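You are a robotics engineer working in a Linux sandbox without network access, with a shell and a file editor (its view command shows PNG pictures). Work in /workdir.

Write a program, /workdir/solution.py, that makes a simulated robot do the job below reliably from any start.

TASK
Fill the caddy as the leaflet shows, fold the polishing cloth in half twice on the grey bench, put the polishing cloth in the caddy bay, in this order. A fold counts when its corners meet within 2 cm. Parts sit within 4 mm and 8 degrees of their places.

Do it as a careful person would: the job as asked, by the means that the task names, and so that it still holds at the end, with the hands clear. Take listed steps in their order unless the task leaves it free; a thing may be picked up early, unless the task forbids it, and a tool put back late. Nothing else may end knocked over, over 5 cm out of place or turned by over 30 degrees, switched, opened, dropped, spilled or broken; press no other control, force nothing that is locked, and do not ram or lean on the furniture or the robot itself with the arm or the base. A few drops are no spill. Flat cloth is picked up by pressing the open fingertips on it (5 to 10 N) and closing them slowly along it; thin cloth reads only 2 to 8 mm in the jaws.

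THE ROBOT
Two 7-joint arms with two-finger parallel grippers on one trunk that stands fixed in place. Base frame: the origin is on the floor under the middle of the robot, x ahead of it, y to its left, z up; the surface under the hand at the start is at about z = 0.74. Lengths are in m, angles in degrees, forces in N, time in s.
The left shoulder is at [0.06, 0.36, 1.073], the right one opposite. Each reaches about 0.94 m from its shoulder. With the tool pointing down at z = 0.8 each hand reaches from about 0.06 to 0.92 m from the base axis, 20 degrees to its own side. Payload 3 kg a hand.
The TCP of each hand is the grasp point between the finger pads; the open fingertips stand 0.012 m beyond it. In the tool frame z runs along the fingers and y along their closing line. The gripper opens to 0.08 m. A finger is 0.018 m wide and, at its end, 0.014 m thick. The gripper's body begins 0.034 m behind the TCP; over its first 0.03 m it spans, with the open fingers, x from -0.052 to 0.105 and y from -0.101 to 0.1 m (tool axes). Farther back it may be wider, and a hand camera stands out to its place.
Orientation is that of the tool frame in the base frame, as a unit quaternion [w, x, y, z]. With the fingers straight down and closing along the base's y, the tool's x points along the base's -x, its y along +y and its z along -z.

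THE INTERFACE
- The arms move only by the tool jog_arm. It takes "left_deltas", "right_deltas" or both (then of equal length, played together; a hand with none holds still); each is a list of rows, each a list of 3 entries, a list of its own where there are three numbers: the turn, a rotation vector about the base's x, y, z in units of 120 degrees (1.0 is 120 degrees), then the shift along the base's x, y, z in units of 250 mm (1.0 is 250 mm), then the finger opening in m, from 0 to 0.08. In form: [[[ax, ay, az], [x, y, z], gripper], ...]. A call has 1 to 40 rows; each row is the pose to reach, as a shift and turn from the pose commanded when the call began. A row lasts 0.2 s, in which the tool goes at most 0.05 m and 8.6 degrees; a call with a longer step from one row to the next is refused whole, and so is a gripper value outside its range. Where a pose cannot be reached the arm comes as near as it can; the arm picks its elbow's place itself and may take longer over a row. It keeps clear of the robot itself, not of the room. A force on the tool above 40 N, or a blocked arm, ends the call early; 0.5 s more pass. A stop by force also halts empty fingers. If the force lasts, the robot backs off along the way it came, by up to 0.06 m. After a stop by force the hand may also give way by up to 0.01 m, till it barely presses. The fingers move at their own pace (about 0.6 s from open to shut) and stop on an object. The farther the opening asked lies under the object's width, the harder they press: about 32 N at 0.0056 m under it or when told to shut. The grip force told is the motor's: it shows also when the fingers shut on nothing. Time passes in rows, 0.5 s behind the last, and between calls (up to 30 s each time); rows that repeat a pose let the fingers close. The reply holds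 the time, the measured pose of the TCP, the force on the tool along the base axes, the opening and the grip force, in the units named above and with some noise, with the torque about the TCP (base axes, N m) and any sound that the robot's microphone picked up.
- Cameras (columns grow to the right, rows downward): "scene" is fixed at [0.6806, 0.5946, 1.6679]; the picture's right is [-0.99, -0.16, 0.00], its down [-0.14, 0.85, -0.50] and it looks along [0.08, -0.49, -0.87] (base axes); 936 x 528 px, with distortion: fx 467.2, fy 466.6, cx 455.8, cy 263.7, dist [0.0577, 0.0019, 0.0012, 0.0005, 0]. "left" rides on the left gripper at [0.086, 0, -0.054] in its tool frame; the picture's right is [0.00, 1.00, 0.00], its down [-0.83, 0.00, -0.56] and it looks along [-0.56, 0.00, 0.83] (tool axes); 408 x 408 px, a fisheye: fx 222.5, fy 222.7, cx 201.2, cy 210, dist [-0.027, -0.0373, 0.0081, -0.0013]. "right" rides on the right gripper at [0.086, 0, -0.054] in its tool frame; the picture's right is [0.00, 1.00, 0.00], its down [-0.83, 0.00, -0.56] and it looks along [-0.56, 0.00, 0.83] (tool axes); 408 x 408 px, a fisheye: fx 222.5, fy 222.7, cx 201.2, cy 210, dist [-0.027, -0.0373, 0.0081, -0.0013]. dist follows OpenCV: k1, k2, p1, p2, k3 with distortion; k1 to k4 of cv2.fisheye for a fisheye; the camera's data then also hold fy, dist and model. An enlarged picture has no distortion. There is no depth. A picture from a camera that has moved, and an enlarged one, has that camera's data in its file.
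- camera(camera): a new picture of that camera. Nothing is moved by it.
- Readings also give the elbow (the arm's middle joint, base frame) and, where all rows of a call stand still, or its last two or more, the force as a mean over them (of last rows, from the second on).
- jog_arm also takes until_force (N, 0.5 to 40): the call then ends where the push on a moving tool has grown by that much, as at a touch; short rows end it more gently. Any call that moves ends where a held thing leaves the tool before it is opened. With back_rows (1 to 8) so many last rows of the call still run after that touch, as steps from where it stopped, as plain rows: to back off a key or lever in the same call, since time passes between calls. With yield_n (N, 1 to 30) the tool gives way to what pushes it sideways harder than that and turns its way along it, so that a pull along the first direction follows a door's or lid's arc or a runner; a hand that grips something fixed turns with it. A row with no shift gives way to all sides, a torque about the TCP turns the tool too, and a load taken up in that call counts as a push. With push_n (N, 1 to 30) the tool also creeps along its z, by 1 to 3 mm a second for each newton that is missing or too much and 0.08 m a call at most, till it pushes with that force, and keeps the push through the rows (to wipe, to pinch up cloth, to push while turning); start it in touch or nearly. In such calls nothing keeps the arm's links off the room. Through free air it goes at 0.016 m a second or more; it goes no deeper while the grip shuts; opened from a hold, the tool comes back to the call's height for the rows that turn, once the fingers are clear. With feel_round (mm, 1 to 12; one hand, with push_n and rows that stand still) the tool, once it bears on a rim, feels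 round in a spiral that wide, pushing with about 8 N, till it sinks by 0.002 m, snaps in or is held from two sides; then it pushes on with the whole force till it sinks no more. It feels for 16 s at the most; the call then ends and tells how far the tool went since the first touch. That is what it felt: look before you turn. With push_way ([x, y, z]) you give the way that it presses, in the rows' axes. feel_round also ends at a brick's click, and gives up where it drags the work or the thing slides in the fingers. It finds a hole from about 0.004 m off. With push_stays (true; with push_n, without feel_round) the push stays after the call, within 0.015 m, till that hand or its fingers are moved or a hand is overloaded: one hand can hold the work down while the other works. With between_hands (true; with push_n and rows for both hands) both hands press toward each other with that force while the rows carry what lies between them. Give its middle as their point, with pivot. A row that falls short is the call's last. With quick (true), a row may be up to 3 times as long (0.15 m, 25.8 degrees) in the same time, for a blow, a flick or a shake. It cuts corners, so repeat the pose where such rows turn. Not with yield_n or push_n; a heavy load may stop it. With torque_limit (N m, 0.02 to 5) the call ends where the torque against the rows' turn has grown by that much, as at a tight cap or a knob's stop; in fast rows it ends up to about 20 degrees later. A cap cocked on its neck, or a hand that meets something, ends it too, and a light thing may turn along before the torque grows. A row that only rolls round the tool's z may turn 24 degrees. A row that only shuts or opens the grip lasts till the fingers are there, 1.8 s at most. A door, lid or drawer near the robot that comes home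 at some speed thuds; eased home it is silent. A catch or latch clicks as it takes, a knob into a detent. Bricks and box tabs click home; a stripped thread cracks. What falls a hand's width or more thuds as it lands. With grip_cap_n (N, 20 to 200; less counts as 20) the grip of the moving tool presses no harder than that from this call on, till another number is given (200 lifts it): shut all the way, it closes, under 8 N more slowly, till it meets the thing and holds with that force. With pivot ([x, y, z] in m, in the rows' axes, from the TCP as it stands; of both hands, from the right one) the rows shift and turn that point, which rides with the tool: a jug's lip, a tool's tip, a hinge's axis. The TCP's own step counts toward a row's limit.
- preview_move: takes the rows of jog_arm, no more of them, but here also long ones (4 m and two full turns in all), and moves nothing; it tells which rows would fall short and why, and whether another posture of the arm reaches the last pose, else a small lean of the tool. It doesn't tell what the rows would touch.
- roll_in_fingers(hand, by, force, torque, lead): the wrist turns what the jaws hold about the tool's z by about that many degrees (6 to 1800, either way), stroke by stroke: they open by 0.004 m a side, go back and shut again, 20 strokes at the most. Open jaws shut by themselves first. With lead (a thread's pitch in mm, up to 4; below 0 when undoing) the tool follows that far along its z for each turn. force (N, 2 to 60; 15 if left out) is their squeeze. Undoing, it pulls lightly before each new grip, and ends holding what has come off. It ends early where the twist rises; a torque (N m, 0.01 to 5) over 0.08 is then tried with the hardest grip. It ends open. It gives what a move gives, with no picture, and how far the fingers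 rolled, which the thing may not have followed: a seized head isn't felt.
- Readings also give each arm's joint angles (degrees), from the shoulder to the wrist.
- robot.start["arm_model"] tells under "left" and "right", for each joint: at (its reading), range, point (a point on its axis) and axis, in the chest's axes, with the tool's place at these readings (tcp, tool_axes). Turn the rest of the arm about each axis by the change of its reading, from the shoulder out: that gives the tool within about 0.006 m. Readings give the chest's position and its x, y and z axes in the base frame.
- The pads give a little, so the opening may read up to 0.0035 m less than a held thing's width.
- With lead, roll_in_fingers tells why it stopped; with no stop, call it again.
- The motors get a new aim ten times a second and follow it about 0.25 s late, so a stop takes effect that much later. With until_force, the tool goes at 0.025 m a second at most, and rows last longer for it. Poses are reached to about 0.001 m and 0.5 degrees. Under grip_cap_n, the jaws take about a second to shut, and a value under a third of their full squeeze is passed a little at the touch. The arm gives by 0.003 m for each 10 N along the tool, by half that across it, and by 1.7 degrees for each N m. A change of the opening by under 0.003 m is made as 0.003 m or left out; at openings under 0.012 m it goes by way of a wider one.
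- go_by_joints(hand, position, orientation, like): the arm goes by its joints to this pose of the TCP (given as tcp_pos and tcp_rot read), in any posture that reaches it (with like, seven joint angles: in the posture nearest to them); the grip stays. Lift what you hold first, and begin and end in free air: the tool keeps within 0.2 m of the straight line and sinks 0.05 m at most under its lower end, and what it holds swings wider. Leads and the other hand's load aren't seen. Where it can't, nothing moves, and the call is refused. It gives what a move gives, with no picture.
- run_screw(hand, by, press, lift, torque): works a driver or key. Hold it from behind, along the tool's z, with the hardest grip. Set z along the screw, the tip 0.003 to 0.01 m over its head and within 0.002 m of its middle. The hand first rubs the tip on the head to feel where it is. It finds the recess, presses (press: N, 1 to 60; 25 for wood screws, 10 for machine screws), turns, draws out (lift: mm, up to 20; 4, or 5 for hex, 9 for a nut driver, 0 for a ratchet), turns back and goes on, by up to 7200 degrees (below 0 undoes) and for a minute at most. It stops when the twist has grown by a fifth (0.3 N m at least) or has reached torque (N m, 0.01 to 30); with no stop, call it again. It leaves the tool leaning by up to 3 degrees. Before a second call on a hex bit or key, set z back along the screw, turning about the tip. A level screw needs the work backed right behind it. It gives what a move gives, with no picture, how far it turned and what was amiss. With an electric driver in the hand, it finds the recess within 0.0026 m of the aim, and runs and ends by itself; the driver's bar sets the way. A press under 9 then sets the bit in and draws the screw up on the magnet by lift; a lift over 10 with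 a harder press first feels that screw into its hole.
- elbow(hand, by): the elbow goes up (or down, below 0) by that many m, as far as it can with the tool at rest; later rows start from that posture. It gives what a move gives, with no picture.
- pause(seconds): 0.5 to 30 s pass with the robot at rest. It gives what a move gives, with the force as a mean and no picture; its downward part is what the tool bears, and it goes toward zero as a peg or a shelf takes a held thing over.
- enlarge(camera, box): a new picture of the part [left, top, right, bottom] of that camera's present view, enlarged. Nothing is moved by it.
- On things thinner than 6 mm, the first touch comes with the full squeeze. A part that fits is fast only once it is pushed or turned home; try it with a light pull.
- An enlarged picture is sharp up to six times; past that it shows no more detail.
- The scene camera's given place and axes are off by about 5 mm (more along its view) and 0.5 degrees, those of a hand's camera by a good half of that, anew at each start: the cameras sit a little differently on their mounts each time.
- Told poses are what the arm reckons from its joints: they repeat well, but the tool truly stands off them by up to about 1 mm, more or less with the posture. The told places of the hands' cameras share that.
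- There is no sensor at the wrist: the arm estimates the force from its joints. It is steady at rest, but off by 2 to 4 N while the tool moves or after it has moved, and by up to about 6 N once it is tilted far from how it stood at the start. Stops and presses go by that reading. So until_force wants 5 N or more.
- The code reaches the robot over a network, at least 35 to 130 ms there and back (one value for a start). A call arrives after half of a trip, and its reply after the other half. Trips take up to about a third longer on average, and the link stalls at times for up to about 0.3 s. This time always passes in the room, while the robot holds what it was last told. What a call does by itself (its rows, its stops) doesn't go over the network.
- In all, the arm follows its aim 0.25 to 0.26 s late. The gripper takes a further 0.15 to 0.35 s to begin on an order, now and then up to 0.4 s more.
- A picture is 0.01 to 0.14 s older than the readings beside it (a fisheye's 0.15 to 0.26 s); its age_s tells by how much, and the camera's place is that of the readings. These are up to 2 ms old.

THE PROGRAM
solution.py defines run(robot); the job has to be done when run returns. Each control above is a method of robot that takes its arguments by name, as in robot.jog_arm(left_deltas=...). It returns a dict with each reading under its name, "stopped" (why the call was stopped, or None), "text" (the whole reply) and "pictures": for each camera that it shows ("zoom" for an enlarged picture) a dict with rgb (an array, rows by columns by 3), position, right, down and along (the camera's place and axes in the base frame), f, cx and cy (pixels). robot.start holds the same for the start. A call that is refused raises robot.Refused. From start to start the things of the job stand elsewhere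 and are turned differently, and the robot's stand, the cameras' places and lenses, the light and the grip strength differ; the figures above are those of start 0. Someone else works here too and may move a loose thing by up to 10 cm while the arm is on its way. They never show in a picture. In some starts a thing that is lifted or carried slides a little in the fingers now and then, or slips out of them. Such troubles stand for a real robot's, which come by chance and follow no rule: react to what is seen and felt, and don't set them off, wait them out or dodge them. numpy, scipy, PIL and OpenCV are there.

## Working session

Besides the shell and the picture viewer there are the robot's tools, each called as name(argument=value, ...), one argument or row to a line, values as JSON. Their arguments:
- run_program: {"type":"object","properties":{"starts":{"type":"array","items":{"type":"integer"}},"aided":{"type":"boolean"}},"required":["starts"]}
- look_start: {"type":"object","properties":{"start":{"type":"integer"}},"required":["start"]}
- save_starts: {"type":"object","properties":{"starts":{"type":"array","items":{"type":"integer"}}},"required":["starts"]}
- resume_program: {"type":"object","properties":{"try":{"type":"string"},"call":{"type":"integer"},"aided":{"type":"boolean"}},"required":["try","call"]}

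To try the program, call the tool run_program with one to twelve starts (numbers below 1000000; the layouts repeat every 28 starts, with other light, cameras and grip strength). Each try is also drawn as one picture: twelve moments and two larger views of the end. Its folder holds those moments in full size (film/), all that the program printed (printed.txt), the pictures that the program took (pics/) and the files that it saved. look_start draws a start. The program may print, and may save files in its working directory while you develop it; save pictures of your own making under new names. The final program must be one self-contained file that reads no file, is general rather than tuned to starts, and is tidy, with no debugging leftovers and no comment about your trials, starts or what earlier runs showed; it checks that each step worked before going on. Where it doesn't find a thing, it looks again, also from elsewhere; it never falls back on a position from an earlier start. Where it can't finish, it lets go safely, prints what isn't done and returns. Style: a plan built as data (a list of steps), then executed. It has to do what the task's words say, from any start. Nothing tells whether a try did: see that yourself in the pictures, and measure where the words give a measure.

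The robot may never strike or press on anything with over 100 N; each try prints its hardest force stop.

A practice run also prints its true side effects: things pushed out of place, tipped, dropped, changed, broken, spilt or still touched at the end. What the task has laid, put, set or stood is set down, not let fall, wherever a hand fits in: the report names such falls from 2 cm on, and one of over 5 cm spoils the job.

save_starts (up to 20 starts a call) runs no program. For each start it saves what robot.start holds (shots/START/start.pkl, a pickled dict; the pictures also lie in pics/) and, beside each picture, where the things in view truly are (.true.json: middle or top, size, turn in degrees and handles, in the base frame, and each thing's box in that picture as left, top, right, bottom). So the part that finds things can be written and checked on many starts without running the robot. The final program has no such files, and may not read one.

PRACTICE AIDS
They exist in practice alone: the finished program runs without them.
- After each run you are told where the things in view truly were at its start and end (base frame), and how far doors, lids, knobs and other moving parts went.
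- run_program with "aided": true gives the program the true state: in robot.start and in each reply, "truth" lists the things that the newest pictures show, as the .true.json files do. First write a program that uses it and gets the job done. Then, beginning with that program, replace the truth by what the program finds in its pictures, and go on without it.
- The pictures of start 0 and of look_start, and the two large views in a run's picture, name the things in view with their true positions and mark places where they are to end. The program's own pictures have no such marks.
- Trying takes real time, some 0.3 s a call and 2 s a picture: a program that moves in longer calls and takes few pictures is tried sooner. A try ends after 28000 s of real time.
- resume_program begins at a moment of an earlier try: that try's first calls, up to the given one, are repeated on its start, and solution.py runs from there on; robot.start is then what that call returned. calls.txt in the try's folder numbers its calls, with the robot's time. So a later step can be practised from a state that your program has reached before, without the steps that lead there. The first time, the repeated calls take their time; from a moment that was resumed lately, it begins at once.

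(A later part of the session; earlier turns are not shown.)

```bash
cd /workdir; sed -n 1401,1888p solution.py
```

```text
        rig.press([hand], force, 6)
        rig.move({hand: rig.aim[hand].up(0.06)}, step=0.02, rest=2)

    @staticmethod
    def facing_away(hand, p, lean, splay=0):
        """The shut hand with its camera on the outer side, leaning along x and splayed from the other hand."""
        return Pose.pitched(p, -90 * SIDE[hand], splay, 0).tipped((lean, 0))

    def scoop(self, cloth, places, splay=0):
        """Takes what hangs over the front edge by its two faces; places gives each hand's y."""
        rig, bench = self.rig, self.bench
        lean = np.interp(bench.front, [0.28, 0.33], [29, 35])
        poses = {hand: self.facing_away(hand, bench.point(-0.001, y, 0.007), lean, splay) for hand, y in places.items()}

        def stage(behind, opening, back=0.0):
            return {hand: pose.shifted(-behind * pose.axes[:, 2] - [back, 0, 0]).but(grip=opening)
                    for hand, pose in poses.items()}

        start = stage(0.004, 0.056, 0.012)
        apart = {hand: pose.shifted([0.02, 0.07 * SIDE[hand], 0.13]) for hand, pose in start.items()}
        rig.go({hand: pose.shifted([0.05, 0, 0.02]).but(lean=(0, 0)) for hand, pose in apart.items()})
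        for hand, pose in apart.items():
            rig.swing(hand, pose, flipped=True)
        rig.move({hand: pose.up(0.08) for hand, pose in start.items()}, rest=2)
        self.check_place(cloth, start, 0.09)
        rig.move(start, step=0.03)
        for behind, opening in ((0.004, 0.056), (0.004, 0.03), (0.012, 0.024)):
            rig.move(stage(behind, opening))
        rig.move(stage(0.012, 0), grip_cap_n=40)
        if not all(map(self.holds, places)):
            rig.move({hand: [rig.aim[hand].but(grip=0.056), stage(0.004, 0.056, 0.03)[hand]] for hand in places})
            rig.move({hand: [pose.up(0.03), pose.up(0.08)] for hand, pose in stage(0.02, 0.056, 0.03).items()})
            raise Setback("the fingers missed what hangs over the edge")

    def between(self, depth, height, span, lean=0.0):
        """The poses in which the two hands hold the cloth square across the lane."""
        return {hand: over_bench(hand, Pose(self.bench.point(depth, self.lane + SIDE[hand] * span / 2, height),
                                            -90 * SIDE[hand], (lean, 0), 0)) for hand in HANDS}

    def carry(self, span, stations, step):
        """Carries the cloth in both hands through the stations: depth, height and perhaps lean."""
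        poses = [self.between(depth, height, span, *lean) for depth, height, *lean in stations]
        self.rig.move({hand: [pair[hand] for pair in poses] for hand in HANDS}, step=step)
        self.check_hold(*HANDS)

    def release(self, hands, play, away=(0, 0, 0.01)):
        """Opens the fingers that much wider than what they hold, draws them out, and lifts them as they open wide."""
        rig = self.rig
        rig.travel({hand: rig.aim[hand].but(grip=min(rig.width(hand) + play, 0.06)) for hand in hands})
        free = {hand: rig.aim[hand].shifted(away) for hand in hands}
        rig.move({hand: [pose, pose.up(0.04).but(grip=pose.grip + 0.02)] for hand, pose in free.items()}, step=0.01)

    def put_down(self):
        """Lays whatever the hands still hold on the bench, and takes them away."""
        rig, bench = self.rig, self.bench
        holding = [hand for hand in HANDS if self.holds(hand)]
        for hand in HANDS:
            if hand not in holding:
                rig.travel({hand: rig.aim[hand].but(grip=0.04)})
                if len(holding) == 1:
                    rig.park(hand)
        if len(holding) == 2:
            self.carry(length(rig.aim["left"].p - rig.aim["right"].p), [(0.08, 0.25), (0.25, 0.025)], 0.03)
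        elif holding:
            hand = holding[0]
            path = [Pose(bench.point(0.17, self.lane - 0.02 + SIDE[hand] * y, height), -90 * SIDE[hand], grip=0)
                    for y, height in ((-0.14, 0.42), (0.14, 0.14), (0.16, 0.03))]
            rig.move({hand: [over_bench(hand, pose) for pose in (rig.aim[hand].level(BENCH + 0.42), *path)]}, step=0.03)
        if holding:
            self.release(holding, 0.04)
            self.last_seen = bench.point(0.17, self.lane)[:2]


@dataclass(frozen=True)
class Hold:
    """A way of taking the cloth by an edge: at one corner, or at both."""
    pinches: list
    inward: np.ndarray    # the way from that edge into the cloth
    cost: float


def edge_pinch(tip, along, inward):
    """The pose that pinches up an edge right by its corner, with the camera on the corner's side."""
    return Pose(at(tip + 0.02 * along + 0.014 * inward, TOUCH), angle_of(along), grip=0.04)


class Spreader:
    """Gets the cloth to lie flat and square in the lane, however it lies at first."""

    def __init__(self, handler):
        self.handler, self.rig, self.bench = handler, handler.rig, handler.bench
        self.rounds = 0
        self.slides = 0         # since the cloth was last lifted
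        self.relaid = 0         # how often it was laid out by a whole side since it was last lifted by one corner
        self.tried = []         # the corners by which it has been lifted
        self.free_side = 180    # the way from the side that hung free when it was last laid out

    def spread(self):
        """Looks at the cloth and betters its lie, until it is fit to be folded."""
        handler, squared = self.handler, 0
        while self.rounds < SPREADING_ROUNDS:
            cloth = handler.look()
            self.rounds += 1
            ready = (cloth.is_flat and max(corner.flaw for corner in cloth.quad()) < 1.55 + 0.1 * self.rounds
                     and abs(cloth.facing(0)) < 20 and handler.workable(handler.middle_line(cloth)))
            if self.bench.caddy.outside(cloth.centre) < 0.04:
                self.fetch(cloth)
            elif not ready:
                self.take_up(cloth)
            elif abs(cloth.skew) > 0.01 + 0.004 * squared:
                squared += 1
                self.square_up(cloth)
            else:
                return
        raise Unfinished("the cloth does not come to lie flat")

    def fetch(self, cloth):
        """Lifts the cloth by its middle, off the caddy if it lies there, and lays it in the lane."""
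        pose = Pose(at(cloth.heart, CADDY_FLOOR + 0.02), self.bench.caddy.yaw, grip=0.05)
        self.slides = 0
        self.handler.pinch(cloth, {"left": within_reach("left", pose)}, 0.02)
        self.handler.put_down()

    def holds(self, cloth):
        """The ways of taking the cloth: by a whole side as long as that helps, or else by a sharp outlying corner."""
        holds = []
        for start, end in cloth.free_sides() if self.relaid < (2 if cloth.is_heaped else 5) else []:
            along = unit(end.tip - start.tip)
            inward = turned(along, 90)
            pinches = [edge_pinch(start.tip, along, inward), edge_pinch(end.tip, -along, inward)]
            just_held = inward @ heading(self.free_side) < -0.7
            holds.append(Hold(pinches, inward, (start.flaw + end.flaw) / 4 + 2 * just_held))
        for corner in [] if holds else cloth.corners() or cloth.quad():
            cost = corner.flaw - 6 * length(corner.tip - cloth.centre) + sum(
                length(corner.tip - spot) < 0.04 for spot in self.tried)
            holds += [Hold([edge_pinch(corner.tip, along, inward)], inward, cost - 0.1 * abs(along[1]))
                      for along, inward in permutations(corner.edges)]
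        return holds

    def placements(self, cloth):
        """Turns and shifts for the cloth: none at all, and those that bring it to the near end of the lane."""
        front, options = self.bench.front, [(0, np.zeros(2))]
        for turn in range(-165, 181, 15) if self.slides < 3 else []:
            nearest = turned(cloth.outline - cloth.centre, turn)[:, 0].min()
            x = max(min(front + 0.19, 0.64), front + 0.03 - nearest)
            options.append((turn, np.array([x, self.handler.lane + 0.04 * cloth.is_heaped]) - cloth.centre))
        return options

    def assign(self, pinches):
        """The pinches by hand, each from its hand's own side; None if the hands cannot make them."""
        poses = {"left" if wrap(pose.yaw) < 0 else "right": pose.but(yaw=wrap(pose.yaw)) for pose in pinches}
        fit = all(abs(abs(pose.yaw) - 90) < 52 and self.handler.workable({hand: pose.up(rise)})
                  for hand, pose in poses.items() for rise in (0, 0.14))
        return poses if fit else None

    def take_up(self, cloth):
        """Lays the cloth out anew by the best hold, or first slides it to where the hands can take that hold."""
        holds, options = self.holds(cloth), []
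        sharp = np.array([corner.tip for corner in cloth.corners() if corner.flaw < 1.5]).reshape(-1, 2)
        for turn, shift in self.placements(cloth):
            def placed(xy):
                return cloth.centre + shift + turned(xy - cloth.centre, turn)

            effort = 0.2 * shift.any() + abs(turn) / 90
            too_far = any(not reaches("left", Pose(at(placed(tip), TOUCH), -90)) for tip in sharp if tip[1] > -0.1)
            for hold in holds:
                poses = self.assign([pose.but(p=at(placed(pose.p[:2]), TOUCH), yaw=pose.yaw + turn)
                                     for pose in hold.pinches])
                if poses:
                    options.append((hold.cost + effort + too_far * (len(poses) == 1), hold, poses, turn, shift))
        if not options:
            return self.fetch(cloth)
        _, hold, poses, turn, shift = min(options, key=lambda option: option[0])
        if shift.any():
            return self.slide(cloth, turn, shift)
        self.slides, self.relaid = 0, (self.relaid + 1) * (len(poses) == 2)
        if len(poses) == 2:
            self.handler.pinch(cloth, poses, 0.04)
        elif not self.peel(cloth, *poses.popitem()):
            return self.handler.put_down()
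        self.lay_out(away=hold.inward[0] < 0)

    def slide(self, cloth, turn, shift):
        """Shoves the cloth that far; it is turned only once it is near."""
        turn = turn * (length(shift) < 0.1)
        lead = unit(shift) * 0.35 * ((cloth.outline - cloth.centre) @ unit(shift)).max()
        start = cloth.heart if turn else cloth.centre + lead
        end = cloth.centre + shift + turned(start - cloth.centre, turn)
        hand = "left" if start[1] > 0 else "right"
        if turn:
            yaw = azimuth(hand, start) - 45 * SIDE[hand] - turn / 2
            path = [within_reach(hand, Pose(at(xy, TOUCH), yaw + by))
                    for xy, by in ((start, 0), (end + [0.03, 0], turn), (end, turn))]
        else:
            yaw = azimuth(hand, start) + (angle_of(shift) - azimuth(hand, start) + 90) % 180 - 90
            pitch = least_pitch(hand, [at(start, TOUCH), at(end, TOUCH)], yaw) or 0
            path = [Pose.pitched(at(xy, TOUCH), yaw, pitch) for xy in (start, end)]
        self.slides, self.free_side = self.slides + 1, self.free_side + turn
        self.handler.shove(hand, cloth, path)

    def peel(self, cloth, hand, pose):
        """Lifts one corner until the next one comes free, and takes that too; false if none does."""
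        handler = self.handler
        self.tried.append(pose.p[:2])
        handler.pinch(cloth, {hand: pose}, 0.03)
        for way, pull, height in ((0, 0.055, 0.14), (0, 0.085, 0.16), (-50, 0.14, 0.14), (50, 0.14, 0.14)):
            held = pose.but(p=at(pose.p[:2] + pull * heading(SIDE[hand] * (90 + way)), BENCH + height), grip=0)
            held.p[0] = np.clip(held.p[0], self.bench.front + 0.08, self.bench.front + 0.33)
            self.rig.move({hand: within_reach(hand, held)}, step=0.025)
            handler.check_hold(hand)
            if self.take_next_corner(other_hand(hand), held.p):
                return True
        return False

    def take_next_corner(self, hand, held):
        """Looks for a corner at the end of an edge that runs to the held one, and pinches it."""
        handler, bench = self.handler, self.bench
        target = at(held[:2] + [-0.02, 0.22 * SIDE[hand]], BENCH)
        self.rig.go({hand: viewpoint(hand, target + [0, 0.03 * SIDE[hand], 0], 0.28, 0, 0)})
        cloth = find_cloth(self.rig.look(hand, ring(target, 0.15)), target, bench.front)
        for corner in cloth.corners() if cloth else []:
            leads = corner.chords @ unit(held[:2] - corner.tip)
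            index = np.argmax(leads)
            pose = edge_pinch(corner.tip, corner.edges[index], corner.edges[1 - index])
            if (corner.flaw < 2.2 and 0.21 < length(held - at(corner.tip, BENCH)) < 0.3 and leads[index] > 0.78
                    and SIDE[hand] * (pose.p - held)[1] > 0.15 and handler.workable({hand: pose})):
                handler.pinch(cloth, {hand: pose}, 0.025)
                return True
        return False

    def lay_out(self, away):
        """Lifts the cloth by two corners, draws the edge between them straight and trails the cloth on to the bench."""
        handler, rig = self.handler, self.rig
        depth = np.mean([rig.aim[hand].p[0] for hand in HANDS]) - self.bench.front
        handler.carry(0.22, [(depth, 0.2), (0.1, 0.33)], 0.025)
        rig.travel(handler.between(0.1, 0.33, 0.256), step=0.003, until_force=5)
        handler.carry(length(rig.aim["left"].p - rig.aim["right"].p) - 0.003, LAY_AWAY if away else LAY_TOWARD, 0.03)
        handler.release(HANDS, 0.034)
        handler.last_seen = self.bench.point(0.19, handler.lane)[:2]
        self.free_side = 0 if away else 180

    def square_up(self, cloth):
        """Strokes the two blunt corners of the skewed cloth apart."""
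        rig = self.rig
        tips = cloth.tips()[[3, 1] if cloth.skew > 0 else [0, 2]]
        ways = {hand: SIDE[hand] * unit(tips[0] - tips[1]) for hand in HANDS}
        poses = {hand: over_bench(hand, Pose(at(tip - 0.06 * ways[hand], TOUCH + 0.004), -45 * SIDE[hand], grip=0.002))
                 for hand, tip in zip(HANDS, tips)}
        self.handler.hover(cloth, poses)
        rig.move(poses, step=0.03)
        rig.press(HANDS, 5, 5)
        stroke = 0.002 + 0.38 * abs(cloth.skew)
        rig.move({hand: rig.aim[hand].shifted(at(stroke * ways[hand], 0)) for hand in HANDS}, step=0.005, push_n=5)
        rig.move({hand: rig.aim[hand].up(0.06) for hand in HANDS}, rest=2)


class Folder:
    """Folds the flat cloth in half twice and lays it in the bay."""

    def __init__(self, handler):
        self.handler, self.rig, self.bench = handler, handler.rig, handler.bench
        self.way = 0.0                        # the heading of the side that is to be taken next
        self.size = np.full(2, CLOTH_SIDE)    # along that heading and across it

    def look_at_fold(self):
        """The folded cloth, which must still have its size."""
        cloth = self.handler.look()
        self.way = cloth.facing(self.way)
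        hangs = cloth.outline[:, 0].min() < self.bench.front
        if abs(cloth.sides(self.way) - self.size[[1, 0, 1, 0]]).max() > (0.03 if hangs else 0.016):
            raise Undone("the folded cloth's corners do not meet")
        return cloth

    def note_fold(self, way, size):
        """Checks that the new fold gave the cloth this size, and notes the size as it is seen."""
        self.way, self.size = way, np.array(size) + 0.005
        self.size = self.look_at_fold().sides(self.way).reshape(2, 2).mean(0)[::-1]

    def fold_once(self):
        """Lifts the cloth by its middle line and draws it back on to the bench over the front edge."""
        handler = self.handler
        cloth = handler.look()
        poses = handler.middle_line(cloth)
        if not cloth.is_flat or not handler.workable(poses):
            raise Undone("the cloth does not lie flat within reach")
        handler.pinch(cloth, poses)
        span = length(poses["left"].p - poses["right"].p)
        end = next((depth for depth in np.arange(0.197, 0.155, -0.01)
                    if all(pose.lean[0] < -20 for pose in handler.between(depth, 0.032, span, -25).values())), 0.157)
        handler.carry(span, [(cloth.centre[0] - self.bench.front, 0.16), (-0.023, 0.16), (-0.023, 0.045)], 0.03)
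        handler.carry(span, [(0.007, 0.03), (0.077, 0.025), (end - 0.03, 0.025), (end, 0.032, -25)], 0.02)
        handler.release(HANDS, 0.01, (0.025, 0, 0.008))
        handler.last_seen = self.bench.point(end - 0.065, handler.lane)[:2]
        self.note_fold(270, (CLOTH_SIDE, CLOTH_SIDE / 2))

    def hang_over(self, by_corner, y):
        """Turns and slides the cloth till the side to be taken, or its left corner, hangs over the front edge.

        Gives the cloth as it then lies, and the middle of the opposite side or the opposite corner.
        """
        slant, overhang, yaw = (45, CORNER_OVERHANG, 180) if by_corner else (0, STRIP_OVERHANG, 90)
        extent = length(self.size) if by_corner else self.size[0]
        for _ in range(5):
            cloth = self.look_at_fold()
            tips = cloth.tips(self.way)
            back = tips[1] if by_corner else tips[:2].mean(0)
            turn, hangs = 180 - slant - self.way, extent - (back[0] - self.bench.front)
            if abs(turn) < 3 and abs(hangs - overhang) < 0.005 and abs(back[1] - y) < 0.03:
                return cloth, back
            end = Pose(at(self.bench.point(extent / 2 - overhang, y), TOUCH), yaw)
            start = Pose(at(back + heading(self.way + slant) * extent / 2, TOUCH), yaw - turn)
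            turned = [end.shifted([0.05, 0, 0])] if abs(turn) > 20 else []
            self.handler.shove("right", cloth, [start, *turned, end])
            self.way = 180.0 - slant
        raise Setback("the cloth does not come to hang over the edge")

    def fold_again(self):
        """Takes one end of the strip in both hands and lays it on the other."""
        handler, rig, bench = self.handler, self.rig, self.bench
        cloth, far = self.hang_over(False, min(0, handler.lane + 0.07))
        margin = self.size[0] - (far[0] - bench.front)
        y = far[1] + np.tan(np.radians(self.way)) * (bench.front - far[0])
        handler.scoop(cloth, {hand: y + SIDE[hand] * HALF_SPAN for hand in HANDS}, SPLAY)

        def arc(hand, end):
            side = SIDE[hand] * (HALF_SPAN + 0.002)
            return [handler.facing_away(hand, at(end + [x, side], BENCH + height), lean, SPLAY)
                    for x, height, lean in FOLD_ARC]

        def in_reach(end):
            return all(reaches(hand, pose) for hand in HANDS for pose in arc(hand, end))

        drag = next((shift for shift in np.arange(0, 0.1, 0.01) if in_reach(far - [shift + 0.015, 0])), 0.1)
        far = far - [drag, 0]
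        rising = {hand: [rig.aim[hand].shifted([-drag, 0, 0.005]), *arc(hand, far - [margin, 0])[:3]] for hand in HANDS}
        rig.move(rising, step=0.02, rest=2)
        handler.check_hold(*HANDS)
        corners = {hand: self.far_corner(hand, far + [0, SIDE[hand] * self.size[1] / 2]) for hand in HANDS}
        far = np.mean(list(corners.values()), 0)
        ends = {hand: far + [0.7 * (corner - far)[0] - margin, 0] for hand, corner in corners.items()}
        sinking = {hand: [within_reach(hand, pose) for pose in arc(hand, ends[hand])[3:]] for hand in HANDS}
        rig.move(sinking, step=0.018)
        handler.check_hold(*HANDS)
        handler.release(HANDS, 0.014, (0.015, 0, 0.02))
        handler.last_seen = far - [0.07, 0]
        self.note_fold(0, (CLOTH_SIDE / 2, CLOTH_SIDE / 2))

    def far_corner(self, hand, guess):
        """The corner of the strip's far end on this hand's side, seen while the hands hold up the other end."""
        strip = find_cloth(self.rig.look(hand, ring(at(guess, BENCH), 0.07)), guess, self.bench.front)
        tip = strip.corner(np.argmax(strip.outline @ heading(45 * SIDE[hand]))).tip if strip else None
        if tip is None or length(tip - guess) > 0.035:
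            raise Undone("the strip's far end is not where it should be")
        return tip

    def crease(self):
        """Presses the second fold flat, so that it does not spring open."""
        cloth = self.look_at_fold()
        spine = cloth.tips(self.way)[:2].mean(0) + 0.012 * heading(self.way)
        self.handler.pat("right", cloth, Pose(at(spine, TOUCH + 0.006), self.way), 10)

    @staticmethod
    def way_into(caddy):
        """The poses that trail the hanging packet along a diagonal of the bay, away from the sockets."""
        options = []
        for way in caddy.yaw - np.array([45, 135]):
            trail, yaw = heading(way), wrist_yaw("left", caddy.bay, way + 90)
            path = [Pose(at(caddy.bay + trail * along, BENCH + height), yaw, -trail * lean, 0)
                    for along, height, lean in BAY_ARC]
            leaning = [within_reach("left", pose) for pose in path]
            if all(reaches("left", pose) for pose in leaning):
                options.append((leaning[-1].turn_to(path[-1]) + abs(yaw + 60) / 100, leaning))
        if not options:
            raise Unfinished("the bay is out of reach")
        return min(options, key=lambda option: option[0])[1]

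    def stow(self):
        """Takes the packet by the corner in which all the cloth's corners lie, and lays it in the bay."""
        handler, rig, bench = self.handler, self.rig, self.bench
        cloth, back = self.hang_over(True, min(-0.02, handler.lane + 0.05))
        y = back[1] + np.tan(np.radians(self.way) + np.arctan2(*self.size[::-1])) * (bench.front - back[0])
        bench.find_caddy()
        handler.scoop(cloth, {"left": y})
        rig.move({"left": [handler.facing_away("left", bench.point(depth, y, height), lean)
                           for depth, height, lean in ((0.02, 0.1, 25), (0.09, 0.21, 0), (0.09, 0.33, 0))]}, step=0.025)
        for _ in range(3):
            path = self.way_into(bench.caddy)
            rig.move({"left": within_reach("left", path[0].level(BENCH + 0.33))}, step=0.025, turn=6, rest=4)
            caddy = find_caddy(rig.look("left"), bench.front, bench.caddy)
            if caddy and length(caddy.border() - bench.caddy.border()).max() < 0.01:
                break
            bench.find_caddy()
        rig.move({"left": path}, step=0.018)
        handler.check_hold("left")
        handler.release(["left"], 0.016, at(0.01 * heading(path[-1].yaw - 90), 0.025))
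        handler.last_seen, self.way = bench.caddy.bay, path[-1].yaw + 45

    def settle(self):
        """Makes sure that the packet lies within the bay's walls, and slides it there if it does not."""
        for _ in range(3):
            caddy = self.bench.find_caddy()
            cloth = self.look_at_fold()
            if caddy.outside(cloth.centre) > 0:
                raise Undone("the cloth is not in the caddy")
            if caddy.outside_bay(cloth.outline).max() < 0.004:
                return
            yaw = wrist_yaw("left", caddy.bay, caddy.yaw + 90)
            path = [Pose(at(xy, TOUCH + 0.006), turn, grip=0.06)
                    for xy, turn in ((cloth.centre, cloth.facing(yaw)), (caddy.bay, yaw))]
            self.handler.shove("left", cloth, [within_reach("left", pose) for pose in path])
        raise Setback("the cloth does not come to lie within the bay")

    def smooth(self):
        """Presses the corner flat by which the packet was carried."""
        cloth = self.look_at_fold()
        outward = self.way - 135
        spot = cloth.tips(self.way)[1] - 0.026 * heading(outward)
        pose = Pose(at(spot, TOUCH + 0.012), wrist_yaw("left", spot, outward + 90), grip=0.002)
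        self.handler.pat("left", cloth, within_reach("left", pose), 7)
        self.settle()


# ---------------------------------------------------------------- the plan

ATTEMPTS = 10       # at each step
FRESH_STARTS = 3    # with the cloth


@dataclass(frozen=True)
class Step:
    """One step of the plan."""
    task: str
    act: Callable            # does the step, and checks that it worked
    let_go: Callable         # frees the hands safely after a setback
    restart: bool = False    # whether the work goes on from here when a later step finds the cloth undone


def make_plan(rig):
    bench = Bench(rig)
    filler, handler = Filler(rig, bench), Handler(rig, bench)
    spreader, folder = Spreader(handler), Folder(handler)
    return [
        Step("measure the bench's edge and the hand cameras", bench.measure, partial(rig.park, *HANDS)),
        *(Step(f"stand the {part.name} in its socket", partial(filler.seat, part), partial(filler.put_down, part))
          for part in PARTS),
        Step("spread the cloth out", spreader.spread, handler.put_down, restart=True),
        Step("fold the cloth in half", folder.fold_once, handler.put_down),
        Step("fold the cloth in half again", folder.fold_again, handler.put_down),
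        Step("press the fold flat", folder.crease, handler.put_down),
        Step("lay the cloth in the bay", folder.stow, handler.put_down),
        Step("see that the cloth lies within the bay", folder.settle, handler.put_down),
        Step("press its corners flat", folder.smooth, handler.put_down),
    ]


def execute(plan, refused):
    """Works through the plan; gives the steps that are not done."""
    index, setbacks, fresh_starts = 0, Counter(), 0
    while index < len(plan):
        step = plan[index]
        try:
            step.act()
            print("Done:", step.task)
            index += 1
        except (Setback, Unfinished, refused) as trouble:
            print(f"Trouble ({step.task}): {trouble}")
            for _ in range(ATTEMPTS):
                with suppress(Setback, refused):
                    step.let_go()
                    break
            setbacks[index] += 1
            if isinstance(trouble, Undone) and not step.restart:
                index = next(i for i, earlier in enumerate(plan) if earlier.restart)
                setbacks, fresh_starts = Counter(), fresh_starts + 1
            if isinstance(trouble, Unfinished) or setbacks[index] >= ATTEMPTS or fresh_starts > FRESH_STARTS:
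                break
    return plan[index:]


def run(robot):
    rig = Rig(robot)
    left_over = execute(make_plan(rig), robot.Refused)
    with suppress(Setback, robot.Refused):
        rig.park(*(hand for hand in HANDS if rig.aim[hand].grip > 0))
    for step in left_over:
        print("Not done:", step.task)
    if not left_over:
        print("The job is done.")
```

run_program(
  starts=[1036,1037,1038,1039,1040,1041,1042,1043,1044,1045,1046,1051],
  aided=false,
)

```text
start 1036: the program ran to its end; ended at 555 s after 332 calls; force stops 0; side effects: none; picture: runs/083_start1036/film.png
truly, at the start (base frame, m): care caddy middle [0.741, 0.37, 0.752], turned -88.0 degrees; pocket spray middle [0.738, -0.225, 0.789], turned -90.0 degrees; swab tube middle [0.83, -0.212, 0.776], turned -110.0 degrees; dusting brush middle [0.634, -0.246, 0.781], turned -89.0 degrees; polishing cloth middle [0.741, 0.036, 0.755], its own corners [[0.773, 0.102, 0.746], [0.71, 0.059, 0.741], [0.699, -0.083, 0.741], [0.845, 0.063, 0.741]], 25% lying open; grey bench top [0.938, 0.125, 0.74], turned -90.0 degrees; caddy bay top [0.713, 0.369, 0.744], turned -88.0 degrees
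truly, at the end (base frame, m): care caddy middle [0.741, 0.37, 0.752], turned -88.0 degrees; pocket spray middle [0.837, 0.439, 0.793], turned -29.0 degrees; swab tube middle [0.84, 0.37, 0.78], turned -105.0 degrees; dusting brush middle [0.843, 0.306, 0.785], turned -68.0 degrees; polishing cloth middle [0.711, 0.366, 0.748], its own corners [[0.638, 0.3, 0.747], [0.644, 0.299, 0.749], [0.644, 0.3, 0.75], [0.642, 0.301, 0.746]], 26% lying open; grey bench top [0.938, 0.125, 0.74], turned -90.0 degrees; caddy bay top [0.713, 0.369, 0.744], turned -88.0 degrees
Done: measure the bench's edge and the hand cameras
Done: stand the pocket spray in its socket
Done: stand the swab tube in its socket
Done: stand the dusting brush in its socket
Done: spread the cloth out
Done: fold the cloth in half
Done: fold the cloth in half again
Done: press the fold flat
Done: lay the cloth in the bay
Done: see that the cloth lies within the bay
Done: press its corners flat
The job is done.

start 1037: the program ran to its end; ended at 545 s after 335 calls; force stops 0; side effects: none; picture: runs/083_start1037/film.png
truly, at the start (base frame, m): care caddy middle [0.838, 0.248, 0.752], turned 18.0 degrees; pocket spray middle [0.688, -0.275, 0.789], turned -90.0 degrees; swab tube middle [0.797, -0.27, 0.776], turned -88.0 degrees; dusting brush middle [0.593, -0.246, 0.781], turned -83.0 degrees; polishing cloth middle [0.691, -0.014, 0.755], its own corners [[0.723, 0.052, 0.746], [0.66, 0.008, 0.741], [0.649, -0.133, 0.741], [0.795, 0.013, 0.741]], 25% lying open; grey bench top [0.888, 0.075, 0.74], turned -90.0 degrees; caddy bay top [0.847, 0.221, 0.744], turned 18.0 degrees
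truly, at the end (base frame, m): care caddy middle [0.838, 0.248, 0.752], turned 18.0 degrees; pocket spray middle [0.744, 0.32, 0.793], turned -32.0 degrees; swab tube middle [0.811, 0.342, 0.78], turned -49.0 degrees; dusting brush middle [0.872, 0.361, 0.785], turned -54.0 degrees; polishing cloth middle [0.845, 0.216, 0.748], its own corners [[0.795, 0.127, 0.747], [0.799, 0.136, 0.749], [0.797, 0.136, 0.75], [0.801, 0.131, 0.745]], 27% lying open; grey bench top [0.888, 0.075, 0.74], turned -90.0 degrees; caddy bay top [0.847, 0.221, 0.744], turned 18.0 degrees
Done: measure the bench's edge and the hand cameras
Done: stand the pocket spray in its socket
Done: stand the swab tube in its socket
Done: stand the dusting brush in its socket
Done: spread the cloth out
Done: fold the cloth in half
Done: fold the cloth in half again
Done: press the fold flat
Done: lay the cloth in the bay
Done: see that the cloth lies within the bay
Done: press its corners flat
The job is done.

start 1038: the program ran to its end; ended at 542 s after 321 calls; force stops 0; side effects: none; picture: runs/083_start1038/film.png
truly, at the start (base frame, m): care caddy middle [0.683, 0.342, 0.752], turned 178.0 degrees; pocket spray middle [0.538, -0.225, 0.789], turned -90.0 degrees; swab tube middle [0.615, -0.199, 0.776], turned -89.0 degrees; dusting brush middle [0.434, -0.253, 0.781], turned -110.0 degrees; polishing cloth middle [0.541, 0.036, 0.755], its own corners [[0.573, 0.102, 0.746], [0.51, 0.059, 0.741], [0.499, -0.083, 0.741], [0.645, 0.063, 0.741]], 25% lying open; grey bench top [0.738, 0.125, 0.74], turned -90.0 degrees; caddy bay top [0.684, 0.37, 0.744], turned 178.0 degrees
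truly, at the end (base frame, m): care caddy middle [0.683, 0.342, 0.752], turned 178.0 degrees; pocket spray middle [0.746, 0.241, 0.793], turned -24.0 degrees; swab tube middle [0.675, 0.243, 0.78], turned -24.0 degrees; dusting brush middle [0.611, 0.245, 0.785], turned -46.0 degrees; polishing cloth middle [0.675, 0.37, 0.748], its own corners [[0.612, 0.446, 0.746], [0.612, 0.439, 0.748], [0.612, 0.441, 0.75], [0.613, 0.441, 0.745]], 26% lying open; grey bench top [0.738, 0.125, 0.74], turned -90.0 degrees; caddy bay top [0.684, 0.37, 0.744], turned 178.0 degrees
Done: measure the bench's edge and the hand cameras
Done: stand the pocket spray in its socket
Done: stand the swab tube in its socket
Done: stand the dusting brush in its socket
Done: spread the cloth out
Done: fold the cloth in half
Done: fold the cloth in half again
Done: press the fold flat
Done: lay the cloth in the bay
Done: see that the cloth lies within the bay
Done: press its corners flat
The job is done.

start 1039: the program ran to its end; ended at 593 s after 356 calls; force stops 0; side effects: none; picture: runs/083_start1039/film.png
truly, at the start (base frame, m): care caddy middle [0.667, 0.325, 0.752], turned 168.0 degrees; pocket spray middle [0.538, -0.275, 0.789], turned -90.0 degrees; swab tube middle [0.628, -0.25, 0.776], turned -106.0 degrees; dusting brush middle [0.445, -0.274, 0.781], turned -89.0 degrees; polishing cloth middle [0.541, -0.014, 0.755], its own corners [[0.573, 0.052, 0.746], [0.51, 0.009, 0.741], [0.499, -0.133, 0.741], [0.645, 0.013, 0.741]], 25% lying open; grey bench top [0.738, 0.075, 0.74], turned -90.0 degrees; caddy bay top [0.673, 0.353, 0.744], turned 168.0 degrees; care caddy leaflet middle [0.952, -0.018, 0.873], turned -81.0 degrees
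truly, at the end (base frame, m): care caddy middle [0.667, 0.325, 0.752], turned 168.0 degrees; pocket spray middle [0.71, 0.215, 0.793], turned -5.0 degrees; swab tube middle [0.641, 0.23, 0.78], turned -29.0 degrees; dusting brush middle [0.579, 0.244, 0.785], turned -23.0 degrees; polishing cloth middle [0.669, 0.355, 0.748], its own corners [[0.618, 0.441, 0.747], [0.623, 0.441, 0.748], [0.622, 0.441, 0.75], [0.627, 0.436, 0.745]], 26% lying open; grey bench top [0.738, 0.075, 0.74], turned -90.0 degrees; caddy bay top [0.673, 0.353, 0.744], turned 168.0 degrees
Done: measure the bench's edge and the hand cameras
Trouble (stand the pocket spray in its socket): stopped in row 3 (left hand): the held thing left the tool; the commanded pose is now the measured one
Done: stand the pocket spray in its socket
Done: stand the swab tube in its socket
Done: stand the dusting brush in its socket
Done: spread the cloth out
Done: fold the cloth in half
Done: fold the cloth in half again
Done: press the fold flat
Done: lay the cloth in the bay
Done: see that the cloth lies within the bay
Trouble (press its corners flat): the cloth is no longer where it was
Done: press its corners flat
The job is done.

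start 1040: the program ran to its end; ended at 568 s after 346 calls; force stops 0; side effects: none; picture: runs/083_start1040/film.png
truly, at the start (base frame, m): care caddy middle [0.784, 0.377, 0.752], turned 89.0 degrees; pocket spray middle [0.638, -0.275, 0.789], turned -90.0 degrees; swab tube middle [0.739, -0.257, 0.776], turned -97.0 degrees; dusting brush middle [0.522, -0.277, 0.781], turned -110.0 degrees; polishing cloth middle [0.641, -0.014, 0.755], its own corners [[0.673, 0.052, 0.746], [0.61, 0.008, 0.741], [0.599, -0.133, 0.741], [0.745, 0.013, 0.741]], 25% lying open; grey bench top [0.838, 0.075, 0.74], turned -90.0 degrees; caddy bay top [0.812, 0.377, 0.744], turned 89.0 degrees
truly, at the end (base frame, m): care caddy middle [0.784, 0.377, 0.752], turned 89.0 degrees; pocket spray middle [0.684, 0.313, 0.793], turned -26.0 degrees; swab tube middle [0.685, 0.383, 0.78], turned -76.0 degrees; dusting brush middle [0.687, 0.447, 0.785], turned -15.0 degrees; polishing cloth middle [0.819, 0.373, 0.748], its own corners [[0.886, 0.295, 0.747], [0.882, 0.298, 0.748], [0.871, 0.3, 0.75], [0.883, 0.3, 0.745]], 27% lying open; grey bench top [0.838, 0.075, 0.74], turned -90.0 degrees; caddy bay top [0.812, 0.377, 0.744], turned 89.0 degrees
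Done: measure the bench's edge and the hand cameras
Done: stand the pocket spray in its socket
Done: stand the swab tube in its socket
Done: stand the dusting brush in its socket
Done: spread the cloth out
Done: fold the cloth in half
Done: fold the cloth in half again
Done: press the fold flat
Done: lay the cloth in the bay
Done: see that the cloth lies within the bay
Done: press its corners flat
The job is done.

start 1041: the program ran to its end; ended at 588 s after 339 calls; force stops 0; side effects: none; picture: runs/083_start1041/film.png
truly, at the start (base frame, m): care caddy middle [0.688, 0.304, 0.752], turned -90.0 degrees; pocket spray middle [0.688, -0.325, 0.789], turned -90.0 degrees; swab tube middle [0.799, -0.313, 0.776], turned -88.0 degrees; dusting brush middle [0.59, -0.32, 0.781], turned -83.0 degrees; polishing cloth middle [0.691, -0.064, 0.755], its own corners [[0.723, 0.002, 0.746], [0.66, -0.041, 0.741], [0.649, -0.183, 0.741], [0.795, -0.037, 0.741]], 25% lying open; grey bench top [0.888, 0.025, 0.74], turned -90.0 degrees; caddy bay top [0.66, 0.304, 0.744], turned -90.0 degrees
truly, at the end (base frame, m): care caddy middle [0.688, 0.304, 0.752], turned -90.0 degrees; pocket spray middle [0.786, 0.37, 0.793], turned -20.0 degrees; swab tube middle [0.786, 0.298, 0.78], turned -66.0 degrees; dusting brush middle [0.785, 0.235, 0.785], turned -45.0 degrees; polishing cloth middle [0.653, 0.296, 0.748], its own corners [[0.582, 0.236, 0.746], [0.575, 0.234, 0.746], [0.579, 0.232, 0.748], [0.58, 0.238, 0.745]], 26% lying open; grey bench top [0.888, 0.025, 0.74], turned -90.0 degrees; caddy bay top [0.66, 0.304, 0.744], turned -90.0 degrees
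Done: measure the bench's edge and the hand cameras
Done: stand the pocket spray in its socket
Done: stand the swab tube in its socket
Done: stand the dusting brush in its socket
Done: spread the cloth out
Done: fold the cloth in half
Done: fold the cloth in half again
Done: press the fold flat
Done: lay the cloth in the bay
Done: see that the cloth lies within the bay
Done: press its corners flat
The job is done.

start 1042: the program ran to its end; ended at 526 s after 319 calls; force stops 0; side effects: none; picture: runs/083_start1042/film.png
truly, at the start (base frame, m): care caddy middle [0.758, 0.331, 0.752], turned 2.0 degrees; pocket spray middle [0.638, -0.225, 0.789], turned -90.0 degrees; swab tube middle [0.729, -0.199, 0.776], turned -121.0 degrees; dusting brush middle [0.543, -0.214, 0.781], turned -82.0 degrees; polishing cloth middle [0.641, 0.036, 0.755], its own corners [[0.673, 0.102, 0.746], [0.61, 0.059, 0.741], [0.599, -0.083, 0.741], [0.745, 0.063, 0.741]], 25% lying open; grey bench top [0.838, 0.125, 0.74], turned -90.0 degrees; caddy bay top [0.759, 0.303, 0.744], turned 2.0 degrees
truly, at the end (base frame, m): care caddy middle [0.758, 0.331, 0.752], turned 2.0 degrees; pocket spray middle [0.688, 0.427, 0.793], turned -24.0 degrees; swab tube middle [0.758, 0.429, 0.78], turned -11.0 degrees; dusting brush middle [0.822, 0.432, 0.785], turned -9.0 degrees; polishing cloth middle [0.753, 0.304, 0.748], its own corners [[0.684, 0.232, 0.747], [0.688, 0.233, 0.749], [0.687, 0.234, 0.75], [0.69, 0.234, 0.745]], 27% lying open; grey bench top [0.838, 0.125, 0.74], turned -90.0 degrees; caddy bay top [0.759, 0.303, 0.744], turned 2.0 degrees
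Done: measure the bench's edge and the hand cameras
Done: stand the pocket spray in its socket
Done: stand the swab tube in its socket
Done: stand the dusting brush in its socket
Done: spread the cloth out
Done: fold the cloth in half
Done: fold the cloth in half again
Done: press the fold flat
Done: lay the cloth in the bay
Done: see that the cloth lies within the bay
Done: press its corners flat
The job is done.

start 1043: the program ran to its end; ended at 577 s after 344 calls; force stops 0; side effects: none; picture: runs/083_start1043/film.png
truly, at the start (base frame, m): care caddy middle [0.541, 0.385, 0.752], turned -89.0 degrees; pocket spray middle [0.538, -0.225, 0.789], turned -90.0 degrees; swab tube middle [0.652, -0.209, 0.776], turned -105.0 degrees; dusting brush middle [0.422, -0.214, 0.781], turned -101.0 degrees; polishing cloth middle [0.541, 0.036, 0.755], its own corners [[0.573, 0.102, 0.746], [0.51, 0.058, 0.741], [0.499, -0.083, 0.741], [0.645, 0.063, 0.741]], 25% lying open; grey bench top [0.738, 0.125, 0.74], turned -90.0 degrees; caddy bay top [0.513, 0.384, 0.744], turned -89.0 degrees
truly, at the end (base frame, m): care caddy middle [0.542, 0.384, 0.752], turned -89.0 degrees; pocket spray middle [0.638, 0.452, 0.793], turned -4.0 degrees; swab tube middle [0.639, 0.383, 0.78], turned -84.0 degrees; dusting brush middle [0.641, 0.319, 0.785], turned -68.0 degrees; polishing cloth middle [0.511, 0.382, 0.747], its own corners [[0.44, 0.31, 0.747], [0.441, 0.313, 0.749], [0.445, 0.314, 0.752], [0.444, 0.312, 0.745]], 26% lying open; grey bench top [0.738, 0.125, 0.74], turned -90.0 degrees; caddy bay top [0.514, 0.384, 0.744], turned -89.0 degrees
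Done: measure the bench's edge and the hand cameras
Done: stand the pocket spray in its socket
Done: stand the swab tube in its socket
Done: stand the dusting brush in its socket
Done: spread the cloth out
Done: fold the cloth in half
Done: fold the cloth in half again
Done: press the fold flat
Done: lay the cloth in the bay
Done: see that the cloth lies within the bay
Done: press its corners flat
The job is done.

start 1044: the program ran to its end; ended at 539 s after 313 calls; force stops 0; side effects: none; picture: runs/083_start1044/film.png
truly, at the start (base frame, m): care caddy middle [0.638, 0.395, 0.752], turned -90.0 degrees; pocket spray middle [0.638, -0.225, 0.789], turned -90.0 degrees; swab tube middle [0.752, -0.212, 0.776], turned -99.0 degrees; dusting brush middle [0.528, -0.212, 0.781], turned -68.0 degrees; polishing cloth middle [0.641, 0.036, 0.755], its own corners [[0.673, 0.102, 0.746], [0.61, 0.058, 0.741], [0.599, -0.083, 0.741], [0.745, 0.063, 0.741]], 25% lying open; grey bench top [0.838, 0.125, 0.74], turned -90.0 degrees; caddy bay top [0.61, 0.395, 0.744], turned -90.0 degrees
truly, at the end (base frame, m): care caddy middle [0.638, 0.395, 0.752], turned -90.0 degrees; pocket spray middle [0.735, 0.461, 0.793], turned -17.0 degrees; swab tube middle [0.736, 0.391, 0.78], turned -81.0 degrees; dusting brush middle [0.737, 0.326, 0.785], turned -41.0 degrees; polishing cloth middle [0.608, 0.393, 0.748], its own corners [[0.534, 0.327, 0.747], [0.54, 0.329, 0.749], [0.54, 0.328, 0.75], [0.539, 0.328, 0.745]], 26% lying open; grey bench top [0.838, 0.125, 0.74], turned -90.0 degrees; caddy bay top [0.61, 0.395, 0.744], turned -90.0 degrees
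Done: measure the bench's edge and the hand cameras
Done: stand the pocket spray in its socket
Done: stand the swab tube in its socket
Done: stand the dusting brush in its socket
Done: spread the cloth out
Done: fold the cloth in half
Done: fold the cloth in half again
Done: press the fold flat
Done: lay the cloth in the bay
Done: see that the cloth lies within the bay
Done: press its corners flat
The job is done.

start 1045: the program ran to its end; ended at 538 s after 330 calls; force stops 0; side effects: none; picture: runs/083_start1045/film.png
truly, at the start (base frame, m): care caddy middle [0.688, 0.345, 0.752], turned -90.0 degrees; pocket spray middle [0.688, -0.275, 0.789], turned -90.0 degrees; swab tube middle [0.759, -0.256, 0.776], turned -79.0 degrees; dusting brush middle [0.578, -0.277, 0.781], turned -114.0 degrees; polishing cloth middle [0.691, -0.014, 0.755], its own corners [[0.723, 0.052, 0.746], [0.66, 0.008, 0.741], [0.649, -0.133, 0.741], [0.795, 0.013, 0.741]], 25% lying open; grey bench top [0.888, 0.075, 0.74], turned -90.0 degrees; caddy bay top [0.66, 0.345, 0.744], turned -90.0 degrees
truly, at the end (base frame, m): care caddy middle [0.688, 0.345, 0.752], turned -90.0 degrees; pocket spray middle [0.787, 0.41, 0.793], turned -22.0 degrees; swab tube middle [0.786, 0.341, 0.78], turned -67.0 degrees; dusting brush middle [0.787, 0.277, 0.785], turned -88.0 degrees; polishing cloth middle [0.657, 0.342, 0.748], its own corners [[0.581, 0.281, 0.747], [0.58, 0.278, 0.748], [0.585, 0.276, 0.75], [0.582, 0.285, 0.745]], 26% lying open; grey bench top [0.888, 0.075, 0.74], turned -90.0 degrees; caddy bay top [0.66, 0.345, 0.744], turned -90.0 degrees
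Done: measure the bench's edge and the hand cameras
Done: stand the pocket spray in its socket
Done: stand the swab tube in its socket
Done: stand the dusting brush in its socket
Done: spread the cloth out
Done: fold the cloth in half
Done: fold the cloth in half again
Done: press the fold flat
Done: lay the cloth in the bay
Done: see that the cloth lies within the bay
Done: press its corners flat
The job is done.

start 1046: the program ran to its end; ended at 523 s after 317 calls; force stops 0; side effects: none; picture: runs/083_start1046/film.png
truly, at the start (base frame, m): care caddy middle [0.641, 0.306, 0.752], turned -90.0 degrees; pocket spray middle [0.638, -0.275, 0.789], turned -90.0 degrees; swab tube middle [0.725, -0.254, 0.776], turned -82.0 degrees; dusting brush middle [0.541, -0.299, 0.781], turned -82.0 degrees; polishing cloth middle [0.641, -0.014, 0.755], its own corners [[0.673, 0.052, 0.746], [0.61, 0.009, 0.741], [0.599, -0.133, 0.741], [0.745, 0.013, 0.741]], 25% lying open; grey bench top [0.838, 0.075, 0.74], turned -90.0 degrees; caddy bay top [0.613, 0.306, 0.744], turned -90.0 degrees
truly, at the end (base frame, m): care caddy middle [0.641, 0.306, 0.752], turned -90.0 degrees; pocket spray middle [0.739, 0.37, 0.793], turned -22.0 degrees; swab tube middle [0.739, 0.3, 0.78], turned -59.0 degrees; dusting brush middle [0.739, 0.237, 0.785], turned -45.0 degrees; polishing cloth middle [0.611, 0.303, 0.748], its own corners [[0.534, 0.236, 0.747], [0.54, 0.239, 0.749], [0.541, 0.242, 0.755], [0.542, 0.238, 0.745]], 26% lying open; grey bench top [0.838, 0.075, 0.74], turned -90.0 degrees; caddy bay top [0.613, 0.306, 0.744], turned -90.0 degrees
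Done: measure the bench's edge and the hand cameras
Done: stand the pocket spray in its socket
Done: stand the swab tube in its socket
Done: stand the dusting brush in its socket
Done: spread the cloth out
Done: fold the cloth in half
Done: fold the cloth in half again
Done: press the fold flat
Done: lay the cloth in the bay
Done: see that the cloth lies within the bay
Done: press its corners flat
The job is done.

start 1051: the program ran to its end; ended at 1421 s after 810 calls; force stops 0; side effects: none; picture: runs/083_start1051/film.png
truly, at the start (base frame, m): care caddy middle [0.854, 0.251, 0.752], turned -9.0 degrees; pocket spray middle [0.738, -0.225, 0.789], turned -90.0 degrees; swab tube middle [0.831, -0.225, 0.776], turned -90.0 degrees; dusting brush middle [0.627, -0.216, 0.781], turned -68.0 degrees; polishing cloth middle [0.739, 0.04, 0.754], its own corners [[0.771, 0.109, 0.741], [0.704, 0.051, 0.741], [0.688, -0.073, 0.741], [0.853, 0.072, 0.741]], 28% lying open; grey bench top [0.938, 0.125, 0.74], turned -90.0 degrees; caddy bay top [0.85, 0.223, 0.744], turned -9.0 degrees
truly, at the end (base frame, m): care caddy middle [0.813, 0.252, 0.752], turned -10.0 degrees; pocket spray middle [0.766, 0.36, 0.793], turned -35.0 degrees; swab tube middle [0.834, 0.346, 0.78], turned -6.0 degrees; dusting brush middle [0.898, 0.337, 0.785], turned 7.0 degrees; polishing cloth middle [0.674, -0.091, 0.756], its own corners [[0.674, -0.195, 0.745], [0.741, -0.132, 0.745], [0.704, 0.087, 0.746], [0.748, -0.131, 0.753]], 27% lying open; grey bench top [0.938, 0.125, 0.74], turned -90.0 degrees; caddy bay top [0.808, 0.224, 0.744], turned -10.0 degrees
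Done: measure the bench's edge and the hand cameras
Done: stand the pocket spray in its socket
Done: stand the swab tube in its socket
Done: stand the dusting brush in its socket
Done: spread the cloth out
Done: fold the cloth in half
Done: fold the cloth in half again
Done: press the fold flat
Done: lay the cloth in the bay
Done: see that the cloth lies within the bay
Trouble (press its corners flat): the folded cloth's corners do not meet
Trouble (spread the cloth out): the cloth is no longer where it was
Trouble (spread the cloth out): the cloth is no longer where it was
Trouble (spread the cloth out): the cloth does not come to lie flat
Not done: spread the cloth out
Not done: fold the cloth in half
Not done: fold the cloth in half again
Not done: press the fold flat
Not done: lay the cloth in the bay
Not done: see that the cloth lies within the bay
Not done: press its corners flat
```

```bash
cd /workdir; cp -r src src_083; cp solution.py solution_083.py; ls runs/083_start1051 runs/083_start1051/pics | head -20; grep -n "camera\|enlarge" runs/083_start1051/calls.txt | sed -n 40,100p | cut -c1-150; cat /tmp/mont.py
```

```text
runs/083_start1051:
calls.txt
film
film.png
pics
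printed.txt
solution.py

runs/083_start1051/pics:
000_left.json
000_left.png
000_right.json
000_right.png
000_scene.json
000_scene.png
003_right.json
003_right.png
006_right.json
006_right.png
008_right.json
151:151 230.7 s camera
153:153 235.1 s camera
159:159 244.7 s enlarge
165:165 252.3 s camera
168:168 256.0 s camera
170:170 259.2 s camera
172:172 262.4 s enlarge
175:175 269.3 s camera
184:184 283.4 s enlarge
188:188 291.3 s camera
195:195 301.5 s enlarge
197:197 304.4 s camera
214:214 335.7 s enlarge
216:216 337.8 s enlarge
220:220 344.2 s camera
235:235 374.1 s enlarge
237:237 376.1 s enlarge
241:241 383.9 s camera
249:249 397.9 s enlarge
255:255 411.7 s camera
262:262 421.8 s enlarge
263:263 422.4 s enlarge
275:275 443.3 s enlarge
277:277 445.4 s enlarge
279:279 448.1 s camera
285:285 456.0 s enlarge
287:287 459.5 s camera
296:296 477.4 s enlarge
299:299 483.1 s camera
304:304 492.6 s camera
312:312 506.6 s camera
316:316 512.5 s camera
318:318 517.4 s camera
321:321 521.9 s camera
323:323 527.2 s camera
326:326 532.0 s camera
333:333 547.3 s camera
335:335 549.9 s enlarge
337:337 551.8 s enlarge
341:341 555.6 s enlarge
343:343 558.4 s camera
357:357 591.2 s enlarge
360:360 596.8 s camera
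367:367 607.3 s enlarge
370:370 610.2 s enlarge
373:373 614.0 s enlarge
376:376 618.6 s enlarge
385:385 639.6 s enlarge
389:389 646.6 s camera
396:396 657.0 s enlarge
399:399 661.3 s camera
415:415 692.1 s enlarge
418:418 698.9 s camera
434:434 736.5 s enlarge
437:437 742.1 s camera
453:453 773.7 s enlarge
456:456 779.0 s camera
463:463 789.5 s enlarge
466:466 795.3 s camera
482:482 830.6 s enlarge
485:485 835.9 s camera
import sys,cv2,numpy as np,glob
run,out,cols,size=sys.argv[1],sys.argv[2],int(sys.argv[3]),int(sys.argv[4])
ims=[]
for n in sys.argv[5:]:
    f=glob.glob(f"/workdir/runs/{run}/pics/{int(n):03d}_*.png")[0]
    im=cv2.resize(cv2.imread(f),(size,size),interpolation=cv2.INTER_AREA); cv2.putText(im,n,(5,20),0,0.7,(0,255,255),2); ims.append(im)
while len(ims)%cols: ims.append(np.zeros_like(ims[0]))
cv2.imwrite(out,np.vstack([np.hstack(ims[i:i+cols]) for i in range(0,len(ims),cols)]))
```

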